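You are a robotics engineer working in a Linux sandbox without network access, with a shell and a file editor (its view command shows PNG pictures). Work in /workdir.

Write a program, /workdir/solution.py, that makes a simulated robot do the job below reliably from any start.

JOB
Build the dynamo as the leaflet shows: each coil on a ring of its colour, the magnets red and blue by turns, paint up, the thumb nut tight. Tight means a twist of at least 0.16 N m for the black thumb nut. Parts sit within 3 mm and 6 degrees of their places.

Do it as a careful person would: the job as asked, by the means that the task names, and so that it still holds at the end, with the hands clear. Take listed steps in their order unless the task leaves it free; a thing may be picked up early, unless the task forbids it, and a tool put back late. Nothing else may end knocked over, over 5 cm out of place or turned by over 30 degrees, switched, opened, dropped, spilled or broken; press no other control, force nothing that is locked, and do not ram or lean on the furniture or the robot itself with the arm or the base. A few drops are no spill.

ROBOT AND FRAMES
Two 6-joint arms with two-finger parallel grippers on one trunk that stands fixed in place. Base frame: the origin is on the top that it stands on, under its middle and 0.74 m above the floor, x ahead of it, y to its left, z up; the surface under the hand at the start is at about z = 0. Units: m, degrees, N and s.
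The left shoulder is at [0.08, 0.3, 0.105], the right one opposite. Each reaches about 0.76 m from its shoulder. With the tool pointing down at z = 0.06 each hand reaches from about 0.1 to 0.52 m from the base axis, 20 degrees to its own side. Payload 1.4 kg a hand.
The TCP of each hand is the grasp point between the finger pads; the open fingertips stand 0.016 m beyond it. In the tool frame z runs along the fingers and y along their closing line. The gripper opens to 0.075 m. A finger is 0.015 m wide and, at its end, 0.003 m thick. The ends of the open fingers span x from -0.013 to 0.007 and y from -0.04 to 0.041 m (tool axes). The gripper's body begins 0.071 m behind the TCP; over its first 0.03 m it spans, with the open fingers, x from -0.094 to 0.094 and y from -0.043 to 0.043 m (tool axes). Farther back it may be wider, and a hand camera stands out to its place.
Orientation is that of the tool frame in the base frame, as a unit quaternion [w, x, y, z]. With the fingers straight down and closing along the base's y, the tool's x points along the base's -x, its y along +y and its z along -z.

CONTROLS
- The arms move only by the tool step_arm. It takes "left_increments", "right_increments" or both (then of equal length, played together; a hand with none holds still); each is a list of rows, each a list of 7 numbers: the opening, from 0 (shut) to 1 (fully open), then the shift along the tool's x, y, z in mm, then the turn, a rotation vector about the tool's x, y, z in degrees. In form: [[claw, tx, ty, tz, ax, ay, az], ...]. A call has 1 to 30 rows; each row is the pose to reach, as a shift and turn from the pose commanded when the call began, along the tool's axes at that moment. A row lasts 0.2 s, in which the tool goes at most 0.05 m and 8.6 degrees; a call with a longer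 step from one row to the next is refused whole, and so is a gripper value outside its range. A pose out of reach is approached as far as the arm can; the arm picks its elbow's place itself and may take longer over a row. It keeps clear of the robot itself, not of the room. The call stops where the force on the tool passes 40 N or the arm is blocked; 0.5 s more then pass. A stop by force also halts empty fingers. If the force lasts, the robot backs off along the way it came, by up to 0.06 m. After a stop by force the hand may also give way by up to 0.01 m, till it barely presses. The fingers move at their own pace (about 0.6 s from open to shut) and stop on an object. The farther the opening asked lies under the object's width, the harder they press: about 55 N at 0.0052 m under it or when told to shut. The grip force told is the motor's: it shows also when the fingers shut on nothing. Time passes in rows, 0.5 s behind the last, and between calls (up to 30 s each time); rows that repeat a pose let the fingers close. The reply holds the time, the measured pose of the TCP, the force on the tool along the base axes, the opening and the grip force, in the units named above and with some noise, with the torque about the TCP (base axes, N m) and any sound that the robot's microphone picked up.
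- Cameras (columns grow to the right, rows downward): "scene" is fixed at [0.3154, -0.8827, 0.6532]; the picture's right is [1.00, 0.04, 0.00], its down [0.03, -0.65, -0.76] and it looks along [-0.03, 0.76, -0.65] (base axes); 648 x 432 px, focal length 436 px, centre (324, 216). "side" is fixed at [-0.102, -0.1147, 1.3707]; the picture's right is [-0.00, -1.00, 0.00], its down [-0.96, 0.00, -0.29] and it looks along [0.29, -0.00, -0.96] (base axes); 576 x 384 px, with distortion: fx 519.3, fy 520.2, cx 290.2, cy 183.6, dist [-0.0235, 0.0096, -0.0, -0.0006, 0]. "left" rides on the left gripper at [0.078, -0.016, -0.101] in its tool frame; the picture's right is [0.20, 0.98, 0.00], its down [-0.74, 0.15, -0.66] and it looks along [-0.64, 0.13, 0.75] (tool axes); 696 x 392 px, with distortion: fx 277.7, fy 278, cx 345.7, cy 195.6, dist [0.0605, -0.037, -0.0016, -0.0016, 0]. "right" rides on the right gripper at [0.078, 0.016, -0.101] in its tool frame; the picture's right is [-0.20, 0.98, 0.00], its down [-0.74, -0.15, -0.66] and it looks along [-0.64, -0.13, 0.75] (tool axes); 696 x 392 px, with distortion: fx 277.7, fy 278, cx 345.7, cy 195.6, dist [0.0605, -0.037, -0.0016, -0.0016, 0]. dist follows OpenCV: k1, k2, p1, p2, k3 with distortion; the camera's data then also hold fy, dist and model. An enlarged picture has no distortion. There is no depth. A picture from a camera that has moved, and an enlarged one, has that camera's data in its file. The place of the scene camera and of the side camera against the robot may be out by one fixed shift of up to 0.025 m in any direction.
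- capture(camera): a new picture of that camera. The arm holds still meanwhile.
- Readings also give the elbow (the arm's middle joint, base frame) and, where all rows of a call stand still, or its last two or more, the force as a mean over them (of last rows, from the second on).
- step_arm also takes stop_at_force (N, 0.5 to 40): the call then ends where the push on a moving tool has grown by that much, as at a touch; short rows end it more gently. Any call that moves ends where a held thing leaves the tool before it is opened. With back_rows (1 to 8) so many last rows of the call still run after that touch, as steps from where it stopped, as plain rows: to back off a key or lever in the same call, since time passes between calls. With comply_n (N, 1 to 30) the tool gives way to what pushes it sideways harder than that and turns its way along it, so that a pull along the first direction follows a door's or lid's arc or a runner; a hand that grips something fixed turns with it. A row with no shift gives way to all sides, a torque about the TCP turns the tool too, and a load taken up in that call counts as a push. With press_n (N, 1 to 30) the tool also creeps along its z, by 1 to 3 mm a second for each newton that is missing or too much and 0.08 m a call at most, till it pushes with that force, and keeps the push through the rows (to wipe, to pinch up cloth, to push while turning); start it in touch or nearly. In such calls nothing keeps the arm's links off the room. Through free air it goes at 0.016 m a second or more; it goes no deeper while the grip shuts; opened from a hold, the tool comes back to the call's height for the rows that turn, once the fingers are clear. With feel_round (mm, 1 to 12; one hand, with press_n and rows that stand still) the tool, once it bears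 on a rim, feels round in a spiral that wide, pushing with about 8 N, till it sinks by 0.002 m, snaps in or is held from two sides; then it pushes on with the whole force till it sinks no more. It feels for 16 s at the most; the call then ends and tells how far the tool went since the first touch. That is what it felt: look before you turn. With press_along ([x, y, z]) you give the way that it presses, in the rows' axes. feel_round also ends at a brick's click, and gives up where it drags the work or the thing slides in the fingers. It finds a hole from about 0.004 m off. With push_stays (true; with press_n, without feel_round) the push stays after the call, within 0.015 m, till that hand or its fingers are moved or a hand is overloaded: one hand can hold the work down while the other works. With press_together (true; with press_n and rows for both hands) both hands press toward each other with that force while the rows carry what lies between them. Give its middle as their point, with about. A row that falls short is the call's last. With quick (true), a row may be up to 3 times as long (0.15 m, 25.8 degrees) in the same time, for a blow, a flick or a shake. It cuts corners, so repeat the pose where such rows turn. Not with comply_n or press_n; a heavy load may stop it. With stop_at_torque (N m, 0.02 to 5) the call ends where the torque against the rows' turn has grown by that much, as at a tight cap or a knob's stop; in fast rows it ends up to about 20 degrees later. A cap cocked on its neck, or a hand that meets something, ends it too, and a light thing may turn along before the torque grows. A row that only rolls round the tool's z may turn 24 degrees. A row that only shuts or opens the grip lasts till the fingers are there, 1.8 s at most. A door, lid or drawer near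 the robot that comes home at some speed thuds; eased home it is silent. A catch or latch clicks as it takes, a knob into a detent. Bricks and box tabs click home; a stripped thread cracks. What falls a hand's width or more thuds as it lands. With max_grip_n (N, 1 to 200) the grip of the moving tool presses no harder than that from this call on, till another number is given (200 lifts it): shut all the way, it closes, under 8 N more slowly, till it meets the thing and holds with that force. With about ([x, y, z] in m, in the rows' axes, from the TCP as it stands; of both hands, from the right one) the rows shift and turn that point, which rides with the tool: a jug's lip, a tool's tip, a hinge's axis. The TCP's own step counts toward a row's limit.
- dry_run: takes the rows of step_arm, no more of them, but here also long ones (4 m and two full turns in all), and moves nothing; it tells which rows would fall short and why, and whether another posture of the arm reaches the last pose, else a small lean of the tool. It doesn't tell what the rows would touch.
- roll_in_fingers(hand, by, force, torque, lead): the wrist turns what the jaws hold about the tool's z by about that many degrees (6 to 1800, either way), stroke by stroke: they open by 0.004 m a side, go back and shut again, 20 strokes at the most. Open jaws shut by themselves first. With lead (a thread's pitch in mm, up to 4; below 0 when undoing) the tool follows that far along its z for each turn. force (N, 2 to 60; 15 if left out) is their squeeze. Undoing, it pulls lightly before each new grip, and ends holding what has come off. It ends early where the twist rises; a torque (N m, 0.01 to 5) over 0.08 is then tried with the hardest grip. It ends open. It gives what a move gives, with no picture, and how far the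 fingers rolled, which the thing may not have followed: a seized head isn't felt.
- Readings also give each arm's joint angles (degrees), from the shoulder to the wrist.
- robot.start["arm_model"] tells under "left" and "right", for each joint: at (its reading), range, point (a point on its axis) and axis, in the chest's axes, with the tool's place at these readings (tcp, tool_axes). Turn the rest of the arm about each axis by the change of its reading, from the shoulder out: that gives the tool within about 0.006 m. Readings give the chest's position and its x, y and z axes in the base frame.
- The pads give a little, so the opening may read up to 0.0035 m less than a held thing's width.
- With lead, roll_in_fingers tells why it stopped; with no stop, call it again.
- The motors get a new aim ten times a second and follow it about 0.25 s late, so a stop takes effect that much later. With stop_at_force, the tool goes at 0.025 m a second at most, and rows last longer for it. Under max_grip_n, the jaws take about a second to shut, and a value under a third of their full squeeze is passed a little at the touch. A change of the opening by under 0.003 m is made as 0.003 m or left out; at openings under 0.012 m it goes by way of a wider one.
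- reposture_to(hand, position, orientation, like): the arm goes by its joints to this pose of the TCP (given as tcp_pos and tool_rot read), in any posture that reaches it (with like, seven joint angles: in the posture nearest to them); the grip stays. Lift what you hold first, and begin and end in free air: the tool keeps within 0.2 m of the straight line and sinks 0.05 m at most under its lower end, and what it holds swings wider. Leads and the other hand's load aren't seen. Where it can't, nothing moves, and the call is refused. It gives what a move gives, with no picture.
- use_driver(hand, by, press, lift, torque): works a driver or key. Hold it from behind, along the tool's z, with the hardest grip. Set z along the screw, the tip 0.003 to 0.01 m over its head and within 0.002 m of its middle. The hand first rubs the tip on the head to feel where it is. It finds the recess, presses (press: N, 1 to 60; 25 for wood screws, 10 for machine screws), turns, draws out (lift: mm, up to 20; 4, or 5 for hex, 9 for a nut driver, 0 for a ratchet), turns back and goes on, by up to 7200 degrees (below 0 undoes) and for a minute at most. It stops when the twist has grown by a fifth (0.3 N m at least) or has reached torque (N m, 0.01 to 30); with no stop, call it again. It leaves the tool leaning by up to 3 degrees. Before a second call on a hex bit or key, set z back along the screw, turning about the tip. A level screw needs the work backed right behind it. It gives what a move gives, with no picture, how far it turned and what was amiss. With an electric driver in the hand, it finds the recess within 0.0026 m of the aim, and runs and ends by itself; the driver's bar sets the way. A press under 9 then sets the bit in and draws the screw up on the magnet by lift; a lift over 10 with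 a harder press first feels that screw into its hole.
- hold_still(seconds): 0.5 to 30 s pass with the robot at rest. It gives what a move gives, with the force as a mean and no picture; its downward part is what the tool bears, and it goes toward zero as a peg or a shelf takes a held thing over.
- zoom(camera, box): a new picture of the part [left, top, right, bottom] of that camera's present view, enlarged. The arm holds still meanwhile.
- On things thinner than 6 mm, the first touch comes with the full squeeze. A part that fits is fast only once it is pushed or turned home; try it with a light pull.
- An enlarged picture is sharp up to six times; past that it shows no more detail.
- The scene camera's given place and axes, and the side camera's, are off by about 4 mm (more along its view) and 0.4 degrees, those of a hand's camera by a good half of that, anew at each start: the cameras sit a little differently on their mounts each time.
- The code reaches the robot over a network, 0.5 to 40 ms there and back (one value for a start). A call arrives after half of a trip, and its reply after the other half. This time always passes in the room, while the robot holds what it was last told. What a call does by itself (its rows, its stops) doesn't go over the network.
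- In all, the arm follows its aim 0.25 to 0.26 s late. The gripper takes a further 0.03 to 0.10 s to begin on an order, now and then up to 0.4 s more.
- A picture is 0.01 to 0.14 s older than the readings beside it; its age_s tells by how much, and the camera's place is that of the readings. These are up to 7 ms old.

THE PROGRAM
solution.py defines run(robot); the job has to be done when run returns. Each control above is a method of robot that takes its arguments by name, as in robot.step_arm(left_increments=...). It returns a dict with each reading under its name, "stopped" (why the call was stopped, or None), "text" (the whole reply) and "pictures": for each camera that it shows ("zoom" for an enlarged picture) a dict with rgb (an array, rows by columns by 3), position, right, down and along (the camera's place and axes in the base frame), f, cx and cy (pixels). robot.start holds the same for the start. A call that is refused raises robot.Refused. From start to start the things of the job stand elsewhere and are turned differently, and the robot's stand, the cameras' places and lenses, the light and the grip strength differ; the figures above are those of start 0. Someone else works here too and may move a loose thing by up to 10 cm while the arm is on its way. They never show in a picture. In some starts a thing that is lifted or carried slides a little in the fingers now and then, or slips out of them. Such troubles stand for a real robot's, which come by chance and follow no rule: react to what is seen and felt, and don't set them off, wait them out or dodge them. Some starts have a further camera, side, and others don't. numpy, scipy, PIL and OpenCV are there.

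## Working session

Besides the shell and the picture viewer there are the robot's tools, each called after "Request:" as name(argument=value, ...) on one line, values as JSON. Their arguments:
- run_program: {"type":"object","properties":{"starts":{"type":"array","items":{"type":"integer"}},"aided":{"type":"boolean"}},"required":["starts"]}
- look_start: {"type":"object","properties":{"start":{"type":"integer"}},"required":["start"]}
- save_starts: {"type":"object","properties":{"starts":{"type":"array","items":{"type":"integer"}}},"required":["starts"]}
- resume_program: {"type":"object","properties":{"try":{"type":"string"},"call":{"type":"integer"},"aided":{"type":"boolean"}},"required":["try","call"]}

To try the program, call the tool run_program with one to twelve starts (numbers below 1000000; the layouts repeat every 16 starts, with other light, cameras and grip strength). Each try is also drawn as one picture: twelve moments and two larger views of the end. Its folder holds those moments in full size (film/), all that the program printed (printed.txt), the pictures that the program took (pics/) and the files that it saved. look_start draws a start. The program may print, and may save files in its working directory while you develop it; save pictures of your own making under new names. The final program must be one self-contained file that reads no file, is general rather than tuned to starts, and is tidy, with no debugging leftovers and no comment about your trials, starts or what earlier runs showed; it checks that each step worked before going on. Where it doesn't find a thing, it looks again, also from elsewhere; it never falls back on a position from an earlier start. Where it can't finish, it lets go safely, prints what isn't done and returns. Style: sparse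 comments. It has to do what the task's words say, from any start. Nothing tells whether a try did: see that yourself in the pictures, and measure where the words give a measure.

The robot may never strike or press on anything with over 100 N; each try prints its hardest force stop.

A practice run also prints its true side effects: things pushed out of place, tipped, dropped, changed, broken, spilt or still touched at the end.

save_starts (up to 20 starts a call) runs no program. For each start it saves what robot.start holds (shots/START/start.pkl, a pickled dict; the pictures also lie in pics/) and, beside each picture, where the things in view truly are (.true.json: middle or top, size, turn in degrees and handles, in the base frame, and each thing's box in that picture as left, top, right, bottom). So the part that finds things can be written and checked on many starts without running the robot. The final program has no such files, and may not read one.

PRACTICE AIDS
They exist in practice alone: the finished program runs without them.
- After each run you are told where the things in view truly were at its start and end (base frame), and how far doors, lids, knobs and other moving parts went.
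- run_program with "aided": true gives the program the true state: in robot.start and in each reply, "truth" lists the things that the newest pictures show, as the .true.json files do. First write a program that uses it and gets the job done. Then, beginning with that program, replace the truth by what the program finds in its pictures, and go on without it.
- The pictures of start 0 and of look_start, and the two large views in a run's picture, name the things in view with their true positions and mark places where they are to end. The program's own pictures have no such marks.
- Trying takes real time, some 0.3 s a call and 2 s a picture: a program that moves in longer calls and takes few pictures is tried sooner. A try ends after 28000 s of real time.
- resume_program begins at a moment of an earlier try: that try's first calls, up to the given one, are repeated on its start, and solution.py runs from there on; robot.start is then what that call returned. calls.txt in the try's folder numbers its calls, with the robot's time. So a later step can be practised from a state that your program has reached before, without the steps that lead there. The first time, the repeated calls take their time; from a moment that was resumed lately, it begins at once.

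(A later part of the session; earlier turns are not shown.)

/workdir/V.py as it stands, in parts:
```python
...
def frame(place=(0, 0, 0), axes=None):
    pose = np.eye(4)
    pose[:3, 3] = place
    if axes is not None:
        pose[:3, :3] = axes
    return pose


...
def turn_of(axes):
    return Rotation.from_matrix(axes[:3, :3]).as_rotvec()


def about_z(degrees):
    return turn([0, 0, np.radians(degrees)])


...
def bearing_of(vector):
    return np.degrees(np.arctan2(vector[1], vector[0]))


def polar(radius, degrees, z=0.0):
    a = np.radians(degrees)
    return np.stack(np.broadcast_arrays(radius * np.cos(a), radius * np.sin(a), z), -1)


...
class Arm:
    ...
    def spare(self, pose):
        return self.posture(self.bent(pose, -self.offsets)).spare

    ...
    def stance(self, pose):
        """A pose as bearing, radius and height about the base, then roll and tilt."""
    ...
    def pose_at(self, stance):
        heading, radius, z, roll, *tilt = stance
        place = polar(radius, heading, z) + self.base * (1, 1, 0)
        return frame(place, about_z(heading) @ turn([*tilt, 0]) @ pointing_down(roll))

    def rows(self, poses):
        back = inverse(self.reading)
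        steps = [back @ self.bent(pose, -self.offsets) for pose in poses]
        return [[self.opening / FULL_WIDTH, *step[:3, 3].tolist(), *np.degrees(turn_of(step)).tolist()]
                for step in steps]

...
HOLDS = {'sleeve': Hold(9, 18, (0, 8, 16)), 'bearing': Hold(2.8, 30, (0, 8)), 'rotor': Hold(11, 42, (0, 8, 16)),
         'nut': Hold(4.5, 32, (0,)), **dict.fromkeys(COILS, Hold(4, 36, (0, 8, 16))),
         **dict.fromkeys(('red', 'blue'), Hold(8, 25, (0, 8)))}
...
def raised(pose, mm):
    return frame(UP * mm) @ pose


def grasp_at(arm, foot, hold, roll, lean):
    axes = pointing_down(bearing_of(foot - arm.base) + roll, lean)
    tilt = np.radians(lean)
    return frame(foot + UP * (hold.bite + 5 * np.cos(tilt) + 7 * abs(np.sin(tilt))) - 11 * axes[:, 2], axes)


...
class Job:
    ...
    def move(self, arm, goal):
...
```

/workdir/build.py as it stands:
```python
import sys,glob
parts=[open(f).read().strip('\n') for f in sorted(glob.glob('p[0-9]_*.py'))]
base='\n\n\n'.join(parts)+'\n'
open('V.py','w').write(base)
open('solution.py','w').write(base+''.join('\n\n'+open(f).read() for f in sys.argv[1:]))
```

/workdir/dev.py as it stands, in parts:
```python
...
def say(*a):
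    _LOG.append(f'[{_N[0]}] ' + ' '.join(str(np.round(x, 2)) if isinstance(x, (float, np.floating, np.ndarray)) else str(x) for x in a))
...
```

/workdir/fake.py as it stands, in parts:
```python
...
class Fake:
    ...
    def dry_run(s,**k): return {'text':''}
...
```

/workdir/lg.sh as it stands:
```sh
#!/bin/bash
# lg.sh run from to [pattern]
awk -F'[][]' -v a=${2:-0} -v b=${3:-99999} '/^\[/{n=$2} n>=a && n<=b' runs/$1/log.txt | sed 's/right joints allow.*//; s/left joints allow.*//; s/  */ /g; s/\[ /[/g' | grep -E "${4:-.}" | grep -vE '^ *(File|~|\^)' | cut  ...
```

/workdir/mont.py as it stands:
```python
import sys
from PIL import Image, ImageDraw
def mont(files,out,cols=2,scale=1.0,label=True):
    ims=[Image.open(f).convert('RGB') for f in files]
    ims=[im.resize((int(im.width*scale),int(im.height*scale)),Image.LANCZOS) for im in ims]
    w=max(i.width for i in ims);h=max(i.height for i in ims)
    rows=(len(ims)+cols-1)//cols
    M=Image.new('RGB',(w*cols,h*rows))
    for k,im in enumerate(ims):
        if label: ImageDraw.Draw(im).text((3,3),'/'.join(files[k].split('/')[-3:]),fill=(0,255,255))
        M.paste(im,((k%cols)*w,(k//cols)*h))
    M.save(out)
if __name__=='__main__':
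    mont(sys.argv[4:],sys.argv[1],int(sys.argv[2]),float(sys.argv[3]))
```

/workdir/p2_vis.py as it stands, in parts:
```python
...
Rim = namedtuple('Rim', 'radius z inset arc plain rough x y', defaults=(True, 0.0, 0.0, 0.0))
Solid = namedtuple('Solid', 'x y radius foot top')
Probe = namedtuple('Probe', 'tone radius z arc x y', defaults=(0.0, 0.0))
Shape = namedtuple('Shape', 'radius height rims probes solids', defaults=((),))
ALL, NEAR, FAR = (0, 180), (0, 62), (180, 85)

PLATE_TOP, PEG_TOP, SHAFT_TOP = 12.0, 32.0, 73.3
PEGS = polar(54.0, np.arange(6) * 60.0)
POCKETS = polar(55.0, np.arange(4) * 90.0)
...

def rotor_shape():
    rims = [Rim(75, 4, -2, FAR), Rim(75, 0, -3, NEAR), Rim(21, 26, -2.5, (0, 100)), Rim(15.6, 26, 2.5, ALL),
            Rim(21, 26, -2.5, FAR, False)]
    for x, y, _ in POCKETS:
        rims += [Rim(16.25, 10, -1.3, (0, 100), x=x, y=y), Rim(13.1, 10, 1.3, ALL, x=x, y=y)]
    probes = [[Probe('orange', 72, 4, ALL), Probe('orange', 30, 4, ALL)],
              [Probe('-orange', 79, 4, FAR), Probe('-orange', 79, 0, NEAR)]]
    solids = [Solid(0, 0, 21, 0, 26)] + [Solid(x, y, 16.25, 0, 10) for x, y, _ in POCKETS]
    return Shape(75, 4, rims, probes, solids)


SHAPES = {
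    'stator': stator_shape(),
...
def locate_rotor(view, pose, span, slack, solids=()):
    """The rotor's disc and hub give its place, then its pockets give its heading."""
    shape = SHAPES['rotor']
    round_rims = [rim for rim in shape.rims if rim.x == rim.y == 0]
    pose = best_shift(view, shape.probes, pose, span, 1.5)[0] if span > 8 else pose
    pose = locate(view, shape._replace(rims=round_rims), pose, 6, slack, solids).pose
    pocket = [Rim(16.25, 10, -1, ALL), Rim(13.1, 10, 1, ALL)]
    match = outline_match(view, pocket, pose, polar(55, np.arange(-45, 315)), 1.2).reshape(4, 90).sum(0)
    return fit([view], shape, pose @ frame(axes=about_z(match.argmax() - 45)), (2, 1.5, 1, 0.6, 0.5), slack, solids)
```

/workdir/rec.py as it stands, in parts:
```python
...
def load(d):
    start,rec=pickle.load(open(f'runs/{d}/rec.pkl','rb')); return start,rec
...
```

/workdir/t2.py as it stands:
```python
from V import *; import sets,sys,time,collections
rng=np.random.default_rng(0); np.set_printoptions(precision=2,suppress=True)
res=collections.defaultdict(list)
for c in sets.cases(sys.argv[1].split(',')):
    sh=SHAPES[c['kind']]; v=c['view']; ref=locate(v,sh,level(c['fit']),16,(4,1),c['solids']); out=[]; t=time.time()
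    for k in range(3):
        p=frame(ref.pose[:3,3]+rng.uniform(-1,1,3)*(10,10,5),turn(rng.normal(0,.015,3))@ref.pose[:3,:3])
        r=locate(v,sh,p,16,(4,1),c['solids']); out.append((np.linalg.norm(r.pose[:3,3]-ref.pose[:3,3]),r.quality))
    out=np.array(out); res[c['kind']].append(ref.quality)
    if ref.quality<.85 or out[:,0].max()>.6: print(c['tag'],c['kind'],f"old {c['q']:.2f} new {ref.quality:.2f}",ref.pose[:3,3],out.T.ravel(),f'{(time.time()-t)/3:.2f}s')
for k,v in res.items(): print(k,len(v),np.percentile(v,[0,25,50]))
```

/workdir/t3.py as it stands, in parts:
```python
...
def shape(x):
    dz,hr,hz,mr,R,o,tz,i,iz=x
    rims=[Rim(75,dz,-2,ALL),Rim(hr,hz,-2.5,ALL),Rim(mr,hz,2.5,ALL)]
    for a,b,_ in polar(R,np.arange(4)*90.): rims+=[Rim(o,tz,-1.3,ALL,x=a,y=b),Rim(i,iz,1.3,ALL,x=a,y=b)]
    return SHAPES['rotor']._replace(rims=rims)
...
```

```bash
cd /workdir; W=330 ./lg.sh 008_start10 65 85 | sed -E 's/<< sight left stator@\[[^]]*\] =/S/; s/fit\([^)]*\)//; s/yaw [-0-9.]+//g' | cut -c1-330; grep -A3 feel_round runs/008_start10/log.txt | head -1 | cut -c200-700;  W=330 ./lg.sh 008_start6 41 53 | sed -E 's/<< sight left stator@\[[^]]*\] =/S/; s/fit\([^)]*\)//; s/yaw [-0-9.]+//g'
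```

```text
[65] step l 9 [0. -123.76 -186.45 -77.21 1.36 -0.08 27.25] -> [298. -15.8 101.7] F [3.8 -3.8 0.6] w 28.7 t 75.2 
[66] << look_in_hand left = None  local [0.14 0.13 17.67] [-0.65 -0.39]
[67] S [294.83 -9.93 0.28] tilt [-0.02 -0.08]   held [294.82 -9.09 80.73] tilt [0.04 -0.09] 
[68] step l 5 [0. -0.47 -0.52 2.18 0.05 -0.04 0. ] -> [297.8 -16.8 101.3] F [-0.4 -0.6 -0.7] w 28.7 t 77.0 
[69] S [295.28 -9.16 -0.16] tilt [-0.02 0.01]   held [294.14 -10.69 80.59] tilt [-0.18 -0.17] 
[70] step l 5 [0. 0.55 1.98 2.42 0.03 0.24 -0.01] -> [298.9 -13.9 98.6] F [0.8 -1.6 0.7] w 28.7 t 78.8 
[71] S [295.2 -9.51 -0.2 ] tilt [-0.02 0.02]   held [294.9 -7.71 78.21] tilt [0.22 0.15] 
[72] step l 5 [0. -1.51 -0.84 0.14 0.05 -0.26 0.01] -> [299.2 -16.5 99.1] F [0.7 -1.8 0.1] w 28.7 t 80.5 
[73] S [295.07 -9.32 -0.02] tilt [-0.01 0.02]   held [295.15 -10.62 78.72] tilt [-0.02 -0.04] 
[74] step l 5 [0. 1.08 0.81 0.39 0.04 0.04 -0. ] -> [298.5 -14.4 96.9] F [0.5 -1.6 -1.2] w 28.7 t 82.2 
[75] S [295.06 -9.39 0.26] tilt [-0.01 0.02]   held [294.34 -8.48 76.32] tilt [0.41 0.29] 
[76] step l 5 [0. -1.1 0. -2.27 0.04 -0.49 0.01] -> [300.4 -16.5 101.4] F [1. -0.2 -0.9] w 28.7 t 83.9 
[77] S [294.98 -9.53 -0.23] tilt [-0.05 0.01]   held [296.48 -10.84 80.89] tilt [-0.57 -0.41] 
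[78] step l 5 [0. 1.97 -0.26 2.81 0.01 0.66 -0.02] -> [298.2 -13.9 97.3] F [1. -2. -0.2] w 28.7 t 85.6 
[78] << line_up = [294.99 -9.5 35.77] tilt [-0.05 0.01] 
[78] >> push_in left bearing@[294.1 -8. 77. ] [294.99 -9.5 35.77] tilt [-0.05 0.01]  0.00
[79] step l 11 [0. 0.25 0.73 44.16 0.08 -0.25 0. ] {'stop_at_force': 14} -> [298.1 -13.5 91.1] F [1.2 -1.7 1.8] w 28.3 t 87.3 stopped in row 6 (left hand): the force on the tool changed by as much as was asked; the commanded pose now lies on the row's line, as far along as the tool got stopped in row 6 (left hand): the force on 
[80] step l 2 [0. 0. 0. 0. 0. 0. 0.] {'press_n': 8, 'feel_round': 4, 'press_along': [0.02, 0.01, 1.0]} -> [297.2 -14.9 86.4] F [-1.6 1.3 4.3] w 28.3 t 104.4 the left tool went since the first touch: [-0.0001, -0.0002, -0.0008]
[81] step l 9 [0. 2.46 0.73 32.96 0. -0. 0. ] {'stop_at_force': 14} -> [297. -16.3 87. ] F [-3.7 4. -1.1] w 28.3 t 105.7 stopped in row 4 (left hand): the force on the tool changed by as much as was asked; the commanded pose now lies on the row's line, as far along as the tool got stopped in row 4 (left hand): the force on the t
[82] step l 1 [0.53 0. 0. 0. 0. 0. 0. ] -> [297.4 -16.1 87.4] F [-0.8 0.7 0. ] w 40.3 t 107.0 
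[83] step l 4 [0.53 -2.94 -0.66 -31.88 -0. -0. 0. ] -> [297.8 -15.6 118.3] F [-2.7 4.4 -1.8] w 40.3 t 108.4 
[84] S [294.77 -9.77 -0.12] tilt [-0.04 0.01]  
[85] << seated left bearing@[295. -9.5 36. ] seat(stator,[0. 0. 36.]) = True 
[85] << mount = bearing@[295. -9.5 36. ]
[85] >> mount rotor seat(stator,[0. 0. 36.]) 0.00
[85] >> plan rotor@[388.8 -221.1 0. ] seat(stator,[0. 0. 36.])
[85] << plan = (right, 0, 0.00)
[85] >> pick right rotor@[388.8 -221.1 0. ] 0 0.00
 touch: [-0.0001, -0.0002, -0.0008]
[41] step l 7 [0. -144.55 -69.61 -90.89 -0.59 -1.67 15.85] -> [303.6 -23.3 112.9] F [2.4 -3.2 1.9] w 16.9 t 54.4 
[42] << look_in_hand left = None  local [-1.21 -0.03 24.86] [-0.8 -0.01]
[43] S [300.58 -10.61 0.19] tilt [-0.06 -0.2 ]   held [299.78 -9.46 82.58] tilt [0.23 0.53] 
[44] step l 5 [0. -0.2 0.87 3.93 -0.5 0.61 -0.01] -> [302.3 -25.5 109.9] F [0.9 -3.3 0.6] w 16.9 t 56.3 
[45] S [300.66 -10.14 0.19] tilt [0. -0.07]   held [298.05 -12.54 79.17] tilt [-0.27 0.05] 
[46] step l 5 [0. 3.06 -1.56 0.69 0.24 0.21 0. ] -> [305.8 -23. 108.6] F [-1.2 -1. 0. ] w 16.9 t 58.0 
[47] S [300.38 -10.52 -0.01] tilt [-0.01 -0.03]   held [301.19 -10.17 77.82] tilt [-0.31 0.09] 
[48] step l 5 [0. -1.04 0.26 -0.47 0.24 0.19 0. ] -> [304.9 -24.6 109.9] F [-0.4 -0.7 1.2] w 16.9 t 59.7 
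[49] S [300.37 -10.44 -0.23] tilt [-0.06 -0.07]   held [300.5 -11.82 79.2 ] tilt [-0.31 -0.49] 
[50] step l 5 [0. 0.35 -1.36 1.19 0.38 -0.32 0.01] -> [306.4 -23.3 109.9] F [0.6 -2.4 1. ] w 16.9 t 61.4 
[51] S [300.12 -10.46 0.02] tilt [-0.04 -0.03]   held [301.89 -10.43 79.21] tilt [-0.14 -0.21] 
[52] step l 5 [0. -1.71 -0.49 0.88 0.13 -0.16 0. ] -> [304. -23. 109.1] F [1.1 -2.8 1. ] w 16.9 t 63.1 
[53] S [300.14 -10.29 -0.11] tilt [-0.08 -0.07]   held [299.53 -10.05 78.59] tilt [0.08 -0.07] 
[53] << line_up = [300.12 -10.28 11.89] tilt [-0.08 -0.07] 
[53] >> push_in left sleeve@[299.5 -10.1 78.6] [300.12 -10.28 11.89] tilt [-0.08 -0.07]  0.00
```

```bash
cd /workdir && cat > t4.py <<'E'
from V import *; import rec,glob,sys
np.set_printoptions(precision=2,suppress=True,linewidth=200)
def P(r,h):
    w,x,y,z=r[h+'_tool_rot']; return frame(np.array(r[h+'_tcp_pos'])*1000,Rotation.from_quat([x,y,z,w]).as_matrix())
D={'creep1':[],'creep2+':[],'settle1':[],'settle2':[],'stay':[]}
for d in sorted(glob.glob('runs/00[78]*')):
    st,R=rec.load(d[5:]); last={h:P(st,h) for h in('left','right')}; prev=None
    for n,k,r in R:
        if n!='step_arm' or isinstance(r,str): continue
        h='left' if 'left_increments' in k else 'right'; rows=np.array(k[h+'_increments']); a,b=last[h],P(r,h); last[h]=b
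        out=a[:3,3]-(60,300 if h=='left' else -300,0); B=about_z(bearing_of(out)).T
        c=B@a[:3,:3]@rows[-1,1:4]; m=B@(b[:3,3]-a[:3,3]); cr=np.degrees(B@a[:3,:3]@np.radians(rows[-1,4:])); mr=np.degrees(B@turn_of(b[:3,:3]@a[:3,:3].T))
        kind=None
        if len(rows)==5 and np.allclose(rows[0],rows[1]): kind='creep2+' if prev in('creep1','creep2+') else 'creep1'
        elif len(rows)==1 and not rows[0,1:].any(): kind='stay'
        elif len(rows)<=2 and np.linalg.norm(c)<6: kind='settle2' if prev=='settle1' else 'settle1'
        if kind: D[kind].append([*c,*cr,*m,*mr])
        prev=kind
for k,v in D.items():
    v=np.array(v); print(k,len(v),'cmd sd',v[:,:6].std(0),'err mean',(v[:,6:]-v[:,:6]).mean(0),'sd',(v[:,6:]-v[:,:6]).std(0))
    if k!='stay':
        X=np.c_[v[:,:6],np.ones(len(v))]
        for j in range(5):
            x=X[:,[j,6]]; co=np.linalg.lstsq(x,v[:,6+j],rcond=None)[0]; print('   ','rad tan z rx ry'.split()[j],co,f'res {(v[:,6+j]-x@co).std():.2f}',end='')
        print()
print(np.array(D['creep2+'])[:40][:,[0,1,2,4,6,7,8,10]])
E
python3 t4.py; python3 - <<'E'
import pickle
st=pickle.load(open('/workdir/shots/0/start.pkl','rb')); print(st['text'][:1500]); print(st.keys())
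E
```

```text
creep1 17 cmd sd [1.48 1.88 1.62 0.26 0.36 0.01] err mean [-0.08 -0.8   0.63 -0.1   0.11  0.23] sd [0.52 0.81 0.78 0.1  0.15 0.2 ]
    rad [ 0.99 -0.07] res 0.52    tan [ 1.2 -0.8] res 0.72    z [1.   0.61] res 0.78    rx [ 0.68 -0.06] res 0.06    ry [1.18 0.11] res 0.14
creep2+ 39 cmd sd [0.84 1.23 1.13 0.13 0.29 0.01] err mean [ 0.11  0.07 -0.13  0.04 -0.02  0.  ] sd [0.76 0.48 0.9  0.12 0.27 0.15]
    rad [1.38 0.18] res 0.68    tan [1.09 0.01] res 0.47    z [ 1.17 -0.09] res 0.88    rx [0.68 0.05] res 0.11    ry [ 0.99 -0.02] res 0.27
settle1 35 cmd sd [1.42 0.71 1.45 0.13 0.18 0.23] err mean [-0.09 -0.03 -0.57 -0.01 -0.02 -0.01] sd [0.57 0.55 0.97 0.11 0.27 0.18]
    rad [ 0.92 -0.1 ] res 0.56    tan [ 0.9  -0.02] res 0.54    z [ 0.83 -0.85] res 0.94    rx [ 0.66 -0.02] res 0.10    ry [ 0.86 -0.02] res 0.27
settle2 25 cmd sd [0.59 0.53 0.68 0.11 0.16 0.17] err mean [ 0.08 -0.03 -0.46 -0.01  0.01  0.  ] sd [0.69 0.34 0.96 0.1  0.17 0.16]
    rad [1.37 0.02] res 0.66    tan [ 0.91 -0.03] res 0.34    z [ 1.12 -0.52] res 0.96    rx [ 1.01 -0.01] res 0.10    ry [0.94 0.  ] res 0.17
stay 77 cmd sd [0. 0. 0. 0. 0. 0.] err mean [ 0.05 -0.09 -0.18  0.    0.    0.01] sd [0.68 0.54 0.69 0.13 0.16 0.14]
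[[ 0.48  0.73 -1.65 -0.16  1.3   0.35 -1.6  -0.  ]
 [-1.    0.3  -0.3  -0.06 -2.28  0.16 -1.9   0.22]
 [ 1.5   0.33  2.   -0.44  2.15  1.11  1.7  -0.58]
 [-0.52 -0.98  0.19  0.18  0.66 -1.74  1.1  -0.11]
 [-1.38  0.72 -0.99  0.35 -1.49  1.2  -1.1   0.11]
 [-0.33  3.17 -1.3   0.14  0.38  3.78 -0.9  -0.04]
 [-0.6  -0.86 -0.79  0.2  -0.06 -1.42 -0.2   0.  ]
 [-0.78  0.84 -0.3   0.24 -0.89  1.86 -0.2   0.  ]
 [ 0.07 -1.35  0.01  0.15  0.41 -1.04  0.5   0.01]
 [ 0.45  2.19 -1.64  0.05  0.64  1.58 -2.3  -0.33]
 [-0.26  0.71  0.74  0.32  0.75  0.66  0.5   0.03]
 [-0.91  0.2  -0.05  0.52 -0.94  0.46  0.3   0.69]
 [ 0.04  1.49 -0.21  0.05  0.71  1.21  0.5  -0.16]
 [-0.63  0.42 -0.73  0.23 -0.85  0.71 -0.7   0.19]
 [ 1.07  2.83 -0.32 -0.34  0.42  3.04 -1.8  -0.16]
 [ 1.04 -0.26  1.98 -0.34  1.65 -0.07  2.   -0.41]
 [-1.04 -0.37  0.05  0.13 -1.08 -0.12  0.2   0.09]
 [-0.77  0.88  0.53 -0.05 -0.6   0.97 -0.1   0.02]
 [-0.97  0.36  0.26 -0.01 -1.23  0.28 -1.3   0.41]
 [-0.22  1.24 -1.58 -0.06 -0.38  1.31 -2.2   0.08]
 [ 0.97  1.69 -0.43 -0.44  1.04  0.83  0.1  -0.62]
 [-0.14  1.63 -0.15 -0.25  0.26  1.68  0.3   0.05]
 [-0.45  1.91 -2.49  0.24 -1.66  2.62 -2.7   0.52]
 [ 1.54 -0.81 -0.05 -0.26  2.25 -1.34  0.5  -0.26]
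 [-1.08  0.77 -0.46  0.04 -2.1   0.71 -2.2   0.51]
 [ 1.    0.07  2.32 -0.49  2.82  0.24  4.5  -1.18]
 [-1.78 -0.36 -2.92  0.66 -3.4  -0.18 -4.1   0.92]
 [-0.26  0.64 -0.37 -0.44 -1.11  0.26 -1.4  -0.1 ]
 [ 0.85  0.38  1.03 -0.33  0.36  0.67  0.3  -0.31]
 [ 0.95  2.74  1.26 -0.3   1.87  2.27  1.   -0.52]
 [-0.78  0.49 -0.03  0.17  0.12  1.2   1.2  -0.2 ]
 [-0.91 -0.93 -1.12  0.36 -0.81 -0.8  -3.1   0.68]
 [ 0.06  0.8  -0.68 -0.08 -0.23  0.68 -0.4   0.  ]
 [-0.3   3.42 -0.68  0.15  0.08  4.3  -1.3   0.  ]
 [-0.18 -1.06  0.45  0.15  0.73 -1.69  1.3  -0.39]
 [-1.06  0.84 -1.24  0.47 -0.13  1.98  0.    0.32]
 [-1.04 -1.38 -0.95  0.18 -1.69 -1.73 -0.8   0.26]
 [-0.72  2.47  0.09 -0.06 -1.73  2.54 -1.2   0.26]
 [ 1.   -0.01  1.6  -0.43  1.42  0.05  1.3  -0.31]]
clock: 0.0
left_tcp_pos: [0.3986, 0.2972, 0.1365]
left_tool_rot: [0.002, -0.002, 1.0, -0.003]
left_ft_force: [-1.0, 0.2, -0.8]
left_wrist_torque: [0.03, 0.01, 0.01]
left_grip_width: 0.0749
left_grasp_force: 0.2
left_joint angles: [0.2, 25.0, 0.0, 71.3, 83.5, 89.6, 0.5]
left_elbow: [0.1919, 0.2991, 0.3441]
right_tcp_pos: [0.3984, -0.2971, 0.1313]
right_tool_rot: [0.002, 0.001, 1.0, 0.003]
right_ft_force: [0.1, 0.5, -0.5]
right_wrist_torque: [0.0, -0.03, 0.03]
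right_grip_width: 0.0749
right_grasp_force: 0.0
right_joint angles: [0.3, 24.7, 0.0, 72.9, 82.1, 89.7, 0.4]
right_elbow: [0.19, -0.299, 0.3451]
chest position: [0.0001, -0.0001, 0.1049]
chest axes: [[1.0, 0.0, 0.0], [0.0, 1.0, 0.0], [0.0, 0.0, 1.0]]
dict_keys(['stopped', 'text', 'clock', 'left_tcp_pos', 'left_tool_rot', 'left_ft_force', 'left_wrist_torque', 'left_grip_width', 'left_grasp_force', 'left_joint angles', 'left_elbow', 'right_tcp_pos', 'right_tool_rot', 'right_ft_force', 'right_wrist_torque', 'right_grip_width', 'right_grasp_force', 'right_joint angles', 'right_elbow', 'chest position', 'chest axes', 'pictures', 'arm_model'])
```

```bash
cd /workdir && python3 - <<'E'
s=open('p2_vis.py').read()
a=s.index("def rotor_shape"); b=s.index("SHAPES = {")
s=s[:a]+'''def rotor_shape():
    rims = [Rim(75, DISC_TOP, -2, ALL), Rim(20.96, 26, -2.2, ALL), Rim(16.6, 26, 2.2, ALL)]
    for x, y, _ in POCKETS:
        rims += [Rim(16.2, POCKET_TOP, -1.1, ALL, x=x, y=y), Rim(14, POCKET_TOP, 1.1, ALL, x=x, y=y)]
    probes = [[Probe('orange', 72, DISC_TOP, ALL), Probe('orange', 30, DISC_TOP, ALL)],
              [Probe('-orange', 79, DISC_TOP, FAR), Probe('-orange', 79, 0, NEAR)]]
    solids = [Solid(0, 0, 21, 0, 26)] + [Solid(x, y, 16.2, 0, POCKET_TOP) for x, y, _ in POCKETS]
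    return Shape(75, DISC_TOP, rims, probes, solids)


'''+s[b:]
s=s.replace("PLATE_TOP, PEG_TOP, SHAFT_TOP = 12.0, 32.0, 73.3","PLATE_TOP, PEG_TOP, SHAFT_TOP = 12.0, 32.0, 73.3\nDISC_TOP, POCKET_TOP = 3.8, 10.9")
s=s.replace("pocket = [Rim(16.25, 10, -1, ALL), Rim(13.1, 10, 1, ALL)]","pocket = [rim._replace(x=0, y=0) for rim in shape.rims[-2:]]")
s=s.replace("polar(55, np.arange(-45, 315)), 1.2)","polar(55, np.arange(-45, 315)), 1.0)")
open('p2_vis.py','w').write(s)
E
cat > x_dry.py <<'E'
def _build(self):
    import time
    out = []
    for arm in self.arms:
        arm.opening = 40.0
    self.move(self.right, self.right.home); self.move(self.left, self.left.home)
    cases = [('red', (77, 18, 0), self.right, (70, 330, 130, 60, 0, 0)), ('red', (77, 18, 0), self.left, (-68, 330, 130, -60, 0, 0)),
             ('yellow', (138, 249, 0), self.left, (-33, 230, 130, 0, 0, 0)), ('yellow', (138, 249, 0), self.right, (62, 380, 130, 0, 0, 0))]
    for kind, foot, arm, st in cases:
        foot = np.array(foot, float); arm.opening = HOLDS[kind].width + 12
        self.move(arm, arm.pose_at(st))
        out.append(f'== {kind} {arm.name}')
        for lean in (-40, -30, -15, 0, 15, 30, 42):
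            line = []
            for roll in (-110, -90, -60, -30, 0, 30, 60, 90, 110):
                pose = grasp_at(arm, foot, HOLDS[kind], roll, lean)
                if arm.spare(pose) < 0: line.append('  . '); continue
                first, last = arm.stance(arm.tool), arm.stance(raised(pose, 40))
                r = self.robot.dry_run(**{arm.name + '_increments': arm.rows([arm.pose_at((first + last) / 2), raised(pose, 40), pose])})['text']
                say(kind, arm.name, lean, roll, r)
                import re
                m = re.search(r'row 3 \(([0-9.]+)', r)
                line.append(' OK ' if 'row 3' not in r else (f'{float(m.group(1))*1000:4.0f}' if m else '  X '))
            out.append(f'{lean:4d} ' + ' '.join(line))
        self.move(arm, arm.home)
    say('\n'.join(out))
Job.build = _build
E
python3 build.py x_dry.py dev.py; python3 mont.py v/a.png 2 1 shots/2/pics/*scene.png shots/9/pics/*scene.png 2>&1 | tail -1; ls shots/2/pics
```

```text
000_left.json
000_left.png
000_left.true.json
000_right.json
000_right.png
000_right.true.json
000_scene.json
000_scene.png
000_scene.true.json
000_side.json
000_side.png
000_side.true.json
```

Request:
run_program(starts=[2])

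```text
start 2: the program ran to its end; ended at 36 s after 182 calls; force stops 0; side effects: none; picture: runs/009_start2/film.png
truly, at the start (base frame, m): yellow coil middle [0.306, 0.261, 0.009], turned -94.0 degrees; green coil middle [0.128, 0.127, 0.009], turned -74.0 degrees; white coil middle [0.344, 0.176, 0.009], turned -111.0 degrees; yellow coil middle [0.33, 0.395, 0.009], turned 99.0 degrees; green coil middle [0.208, 0.392, 0.009], turned -68.0 degrees; white coil middle [0.199, 0.251, 0.009], turned 13.0 degrees; brass shaft sleeve middle [0.285, 0.199, 0.012], turned 160.0 degrees; rotor bearing middle [0.418, 0.202, 0.005], turned 69.0 degrees; magnet rotor middle [0.357, -0.144, 0.013], turned -172.0 degrees; rotor bearing middle [0.428, 0.325, 0.005], turned -172.0 degrees; red rotor magnet middle [0.077, 0.018, 0.008], turned -24.0 degrees; blue rotor magnet middle [0.039, -0.154, 0.008], turned 140.0 degrees; red rotor magnet middle [0.141, -0.165, 0.008], turned 174.0 degrees; blue rotor magnet middle [0.224, -0.232, 0.008], turned -154.0 degrees; black thumb nut middle [0.364, -0.319, 0.008], turned 155.0 degrees; dynamo leaflet middle [0.566, 0.132, 0.133], turned -90.0 degrees
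truly, at the end (base frame, m): yellow coil middle [0.306, 0.261, 0.009], turned -94.0 degrees; green coil middle [0.128, 0.127, 0.009], turned -74.0 degrees; white coil middle [0.344, 0.176, 0.009], turned -111.0 degrees; yellow coil middle [0.33, 0.395, 0.009], turned 99.0 degrees; green coil middle [0.208, 0.392, 0.009], turned -68.0 degrees; white coil middle [0.199, 0.251, 0.009], turned 13.0 degrees; brass shaft sleeve middle [0.285, 0.199, 0.012], turned 160.0 degrees; rotor bearing middle [0.418, 0.202, 0.005], turned 69.0 degrees; magnet rotor middle [0.357, -0.144, 0.013], turned -172.0 degrees; rotor bearing middle [0.428, 0.325, 0.005], turned -172.0 degrees; red rotor magnet middle [0.077, 0.018, 0.008], turned -24.0 degrees; blue rotor magnet middle [0.039, -0.154, 0.008], turned 140.0 degrees; red rotor magnet middle [0.141, -0.165, 0.008], turned 174.0 degrees; blue rotor magnet middle [0.224, -0.232, 0.008], turned -154.0 degrees; black thumb nut middle [0.364, -0.319, 0.008], turned 155.0 degrees; stator plate middle [0.253, 0.04, 0.037], turned -90.0 degrees
```

```bash
cd /workdir && tail -32 runs/009_start2/log.txt | cut -c1-100; grep -E '^\[[0-9]+\] (red right (0|30|-30) (-90|0|90)|yellow (left 0 0|right 42 0|left -30 0)) ' runs/009_start2/log.txt | cut -c1-520; grep -c . runs/009_start2/log.txt; grep step runs/009_start2/log.txt | cut -c1-200
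```

```text
[182] == red right
 -40  OK   OK   OK    .    .    .   OK   OK   OK 
 -30  OK   OK   OK    .    .    .   OK   OK   OK 
 -15  OK   OK   OK   OK    X    X   OK   OK   OK 
   0  OK   OK   OK   OK    X    X   OK   OK   OK 
  15  OK   OK   OK    X    X    X    X   OK    X 
  30   .   OK   OK    X    X    X    X   OK    . 
  42   .   OK   OK   OK    X    X   OK   OK    . 
== red left
 -40  OK   OK   OK    .    .    .   OK   OK   OK 
 -30  OK   OK   OK   OK   OK   OK   OK   OK   OK 
 -15  OK   OK   OK   OK    X   OK   OK   OK   OK 
   0  OK   OK   OK   OK    X    X   OK   OK   OK 
  15  OK    X   OK    X    X    X    X   OK   OK 
  30   .   OK   OK    X    X    X    X   OK    . 
  42   .   OK   OK   OK   OK    X   OK   OK    . 
== yellow left
 -40  OK   OK    X   OK   OK   OK   OK   OK   OK 
 -30  OK   OK    X    X    X   OK   OK   OK   OK 
 -15  OK   OK   OK   OK   OK   OK   OK   OK   OK 
   0  OK   OK   OK   OK   OK    X   OK   OK   OK 
  15  OK   OK   OK   OK   OK   OK   OK   OK   OK 
  30   .    .   OK   OK   OK   OK   OK    .    . 
  42   .    .    .   OK   OK   OK    .    .    . 
== yellow right
 -40  OK    .    .    .    .    .    .    .   OK 
 -30   .    .    .    .    .    .    .    .    . 
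 -15   .    .    .    .    .    .    .    .    . 
   0   .    .    .    .    .    .    .    .    . 
  15   .    .    .    .    .    .    .    .    . 
  30   .    .    .   OK   OK   OK    .    .    . 
  42   .    .   OK   OK   OK    X   OK    .    . 
[11] red right -30 -90 every row is in reach
[14] red right -30 90 right hand would fall short: row 2, 3 (row 2: the arm would meet the robot's body; short by 0.053 m and 25.0 degrees; no clear posture reaches the last pose from here)
[26] red right 0 -90 right hand would fall short: row 2, 3 (row 2: the arm would meet the robot's body; short by 0.018 m and 21.0 degrees; another posture of the arm reaches the last pose)
[29] red right 0 0 right hand would fall short: row 3 (row 3: the arm would meet the robot's body; short by 0.021 m and 0.0 degrees; no clear posture reaches the last pose from here; it does with the tool turned by [-10.0, 11.0, 0.0] degrees about the base axes)
[32] red right 0 90 right hand would fall short: row 2, 3 (row 2: the arm would meet the robot's body; short by 0.036 m and 15.0 degrees; no clear posture reaches the last pose from here; it does with the tool turned by [2.0, 30.0, 0.0] degrees about the base axes)
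[43] red right 30 -90 right hand would fall short: row 2, 3 (row 2: the arm would meet the robot's body; short by 0.04 m and 46.0 degrees; no clear posture reaches the last pose from here; it does with the tool turned by [-9.0, 11.0, -5.0] degrees about the base axes)
[46] red right 30 0 right hand would fall short: row 3 (row 3: the arm would meet the robot's body; short by 0.029 m and 0.0 degrees; no clear posture reaches the last pose from here)
[49] red right 30 90 every row is in reach
[130] yellow left -30 0 left hand would fall short: row 3 (row 3: the arm would meet the robot's body; short by 0.014 m and 0.0 degrees; no clear posture reaches the last pose from here; it does with the tool turned by [-2.0, 14.0, 5.0] degrees about the base axes)
[148] yellow left 0 0 left hand would fall short: row 2, 3 (row 2: the arm would meet the robot's body; short by 0.04 m and 0.0 degrees; no clear posture reaches the last pose from here; it does with the tool turned by [29.0, 6.0, 0.0] degrees about the base axes)
[179] yellow right 42 0 right hand would fall short: row 2, 3 (row 2: the arm would meet the other arm; short by 0.024 m and 4.0 degrees; no clear posture reaches the last pose from here; it does with the tool turned by [3.0, 22.0, 20.0] degrees about the base axes)
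214
[1]     step r 6 [  0.53 108.19 -51.98 -19.23   0.35   0.08  11.77]  -> [ 290.6 -348.5  149.4] F [ 3.  -0.6  0.7] w 40.1 t 1.8  
[2]     step l 5 [  0.53 103.01   2.55 -18.12  -0.23   0.23   0.34]  -> [296.5 299.5 149.8] F [ 2.1 -1.   0.9] w 40.1 t 3.4  
[3]     step r 21 [   0.49  190.31  326.05   18.16   -0.54    0.25 -142.06]  -> [171.3   9.4 131.6] F [-0.2 -2.9 -2.2] w 37.1 t 8.1  
[57]     step r 21 [  0.49 350.83 138.63 -20.47   0.6   -0.06 141.84]  -> [ 292.3 -347.7  151. ] F [ 0.8 -0.7  1. ] w 37.1 t 14.3  
[58]     step l 20 [   0.49  114.28 -304.94   20.57    0.13    0.38  128.23]  -> [180.2  -3.6 129.8] F [ 0.1  3.4 -2.2] w 37.1 t 18.9  
[115]     step l 20 [   0.49  310.55  -94.24  -20.32   -0.57   -0.57 -127.53]  -> [299.8 296.1 150.4] F [ 1.7 -0.5  0.5] w 37.1 t 24.8  
[116]     step l 7 [   0.64   44.77 -122.36   19.45    0.39    0.49   31.85]  -> [253.1 175.2 131.8] F [0.4 0.  0.8] w 47.9 t 26.7  
[170]     step l 7 [  0.64  32.16 127.47 -19.28  -0.46  -0.35 -32.63]  -> [294.5 299.3 149.5] F [ 0.2 -0.9 -0.1] w 47.9 t 29.9  
[171]     step r 13 [  0.64 128.42 365.15  19.68  -1.43  -1.95 -73.35]  -> [240.1  36.  130.5] F [1.5 3.4 1.6] w 47.9 t 33.0  
[182]     step r 13 [   0.64  314.59 -225.93  -30.85    1.31    1.84   73.74]  -> [ 289.1 -349.3  149.5] F [ 2.4 -0.1  0.4] w 47.9 t 36.5  
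```

View /workdir/v/a.png

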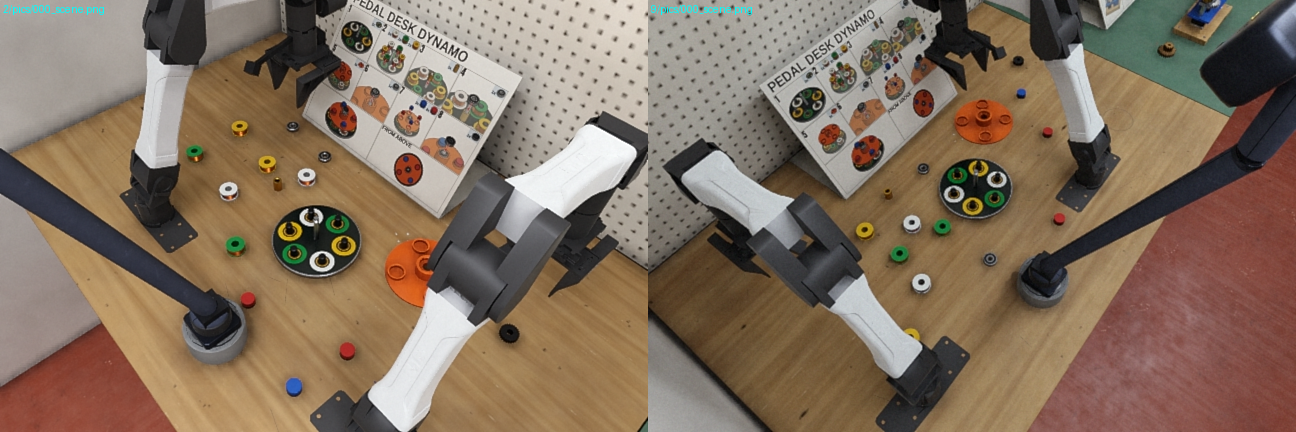

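```bash
cd /workdir && python3 - <<'E'
import re,collections
T=collections.defaultdict(dict)
for l in open('runs/009_start2/log.txt'):
    m=re.match(r'\[\d+\] (red|yellow) (\w+) (-?\d+) (-?\d+) (.*)',l)
    if not m: continue
    k,a,lean,roll,t=m.groups()
    if 'every row' in t: v='OK'
    else:
        rows=re.search(r'short: row ([0-9, ]+)',t).group(1).replace(', ','').strip(); s=re.search(r'short by ([0-9.]+)',t).group(1)
        v=f'{rows}:{float(s)*1000:.0f}'+('a' if 'other arm' in t else '')+('*' if 'another posture' in t else '')
    T[k,a][int(lean),int(roll)]=v
for k,t in T.items():
    print(k)
    for lean in (-40,-30,-15,0,15,30,42): print(f'{lean:4d}',*[f'{t.get((lean,r),"."):>8}' for r in (-110,-90,-60,-30,0,30,60,90,110)])
E
```

```text
('red', 'right')
 -40       OK       OK    2:50*        .        .        .    23:30    23:57    123:5
 -30       OK       OK       OK        .        .        .    23:25    23:53    23:60
 -15       OK       OK       OK       OK      3:9     3:33    23:20    23:48    23:49
   0       OK   23:18*     23:9       OK     3:21     3:30    23:10    23:36    23:28
  15    23:39   23:34*    23:13     3:15     3:26     3:25     3:37     23:6     3:28
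  30        .    23:40     23:7     3:39     3:29     3:18     3:10       OK        .
  42        .    23:43     23:7     23:8     3:30      3:9       OK       OK        .
('red', 'left')
 -40    123:3    123:3    23:50        .        .        .    2:36*       OK       OK
 -30    23:59    23:62    23:43    23:28    23:59    2:45*       OK       OK       OK
 -15    23:45    23:52    23:36    23:10     3:21       OK       OK       OK       OK
   0    23:27    23:32    23:31     23:5     3:19     3:14       OK    23:15   23:19*
  15    23:10     3:36    23:14     3:29     3:13     3:21      3:9    23:25   23:38*
  30        .       OK       OK      3:8      3:9     3:25     3:36    23:27        .
  42        .       OK       OK       OK       OK     3:29     23:9    23:28        .
('yellow', 'left')
 -40    23:24    23:17     3:39       OK       OK       OK       OK   23:10*    23:26
 -30    23:23    23:13     3:38     3:26     3:14       OK       OK    23:14    23:25
 -15    23:22    23:18     23:4    23:16    23:14       OK    23:4*    23:19    23:24
   0    23:21    23:21    23:14    23:40    23:40      3:5    23:14    23:23    23:22
  15    23:18    23:23    23:23    23:57    23:60     23:9    23:22    23:23    23:17
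  30        .        .    23:29    23:73    23:75    23:20    23:27        .        .
  42        .        .        .    23:83    123:6    23:33        .        .        .
('yellow', 'right')
 -40   23:64a        .        .        .        .        .        .        .  23:130a
 -30        .        .        .        .        .        .        .        .        .
 -15        .        .        .        .        .        .        .        .        .
   0        .        .        .        .        .        .        .        .        .
  15        .        .        .        .        .        .        .        .        .
  30        .        .        .   23:36a   23:37a   23:68a        .        .        .
  42        .        .   23:74a   23:21a   23:24a    3:28a  23:39a*        .        .
```

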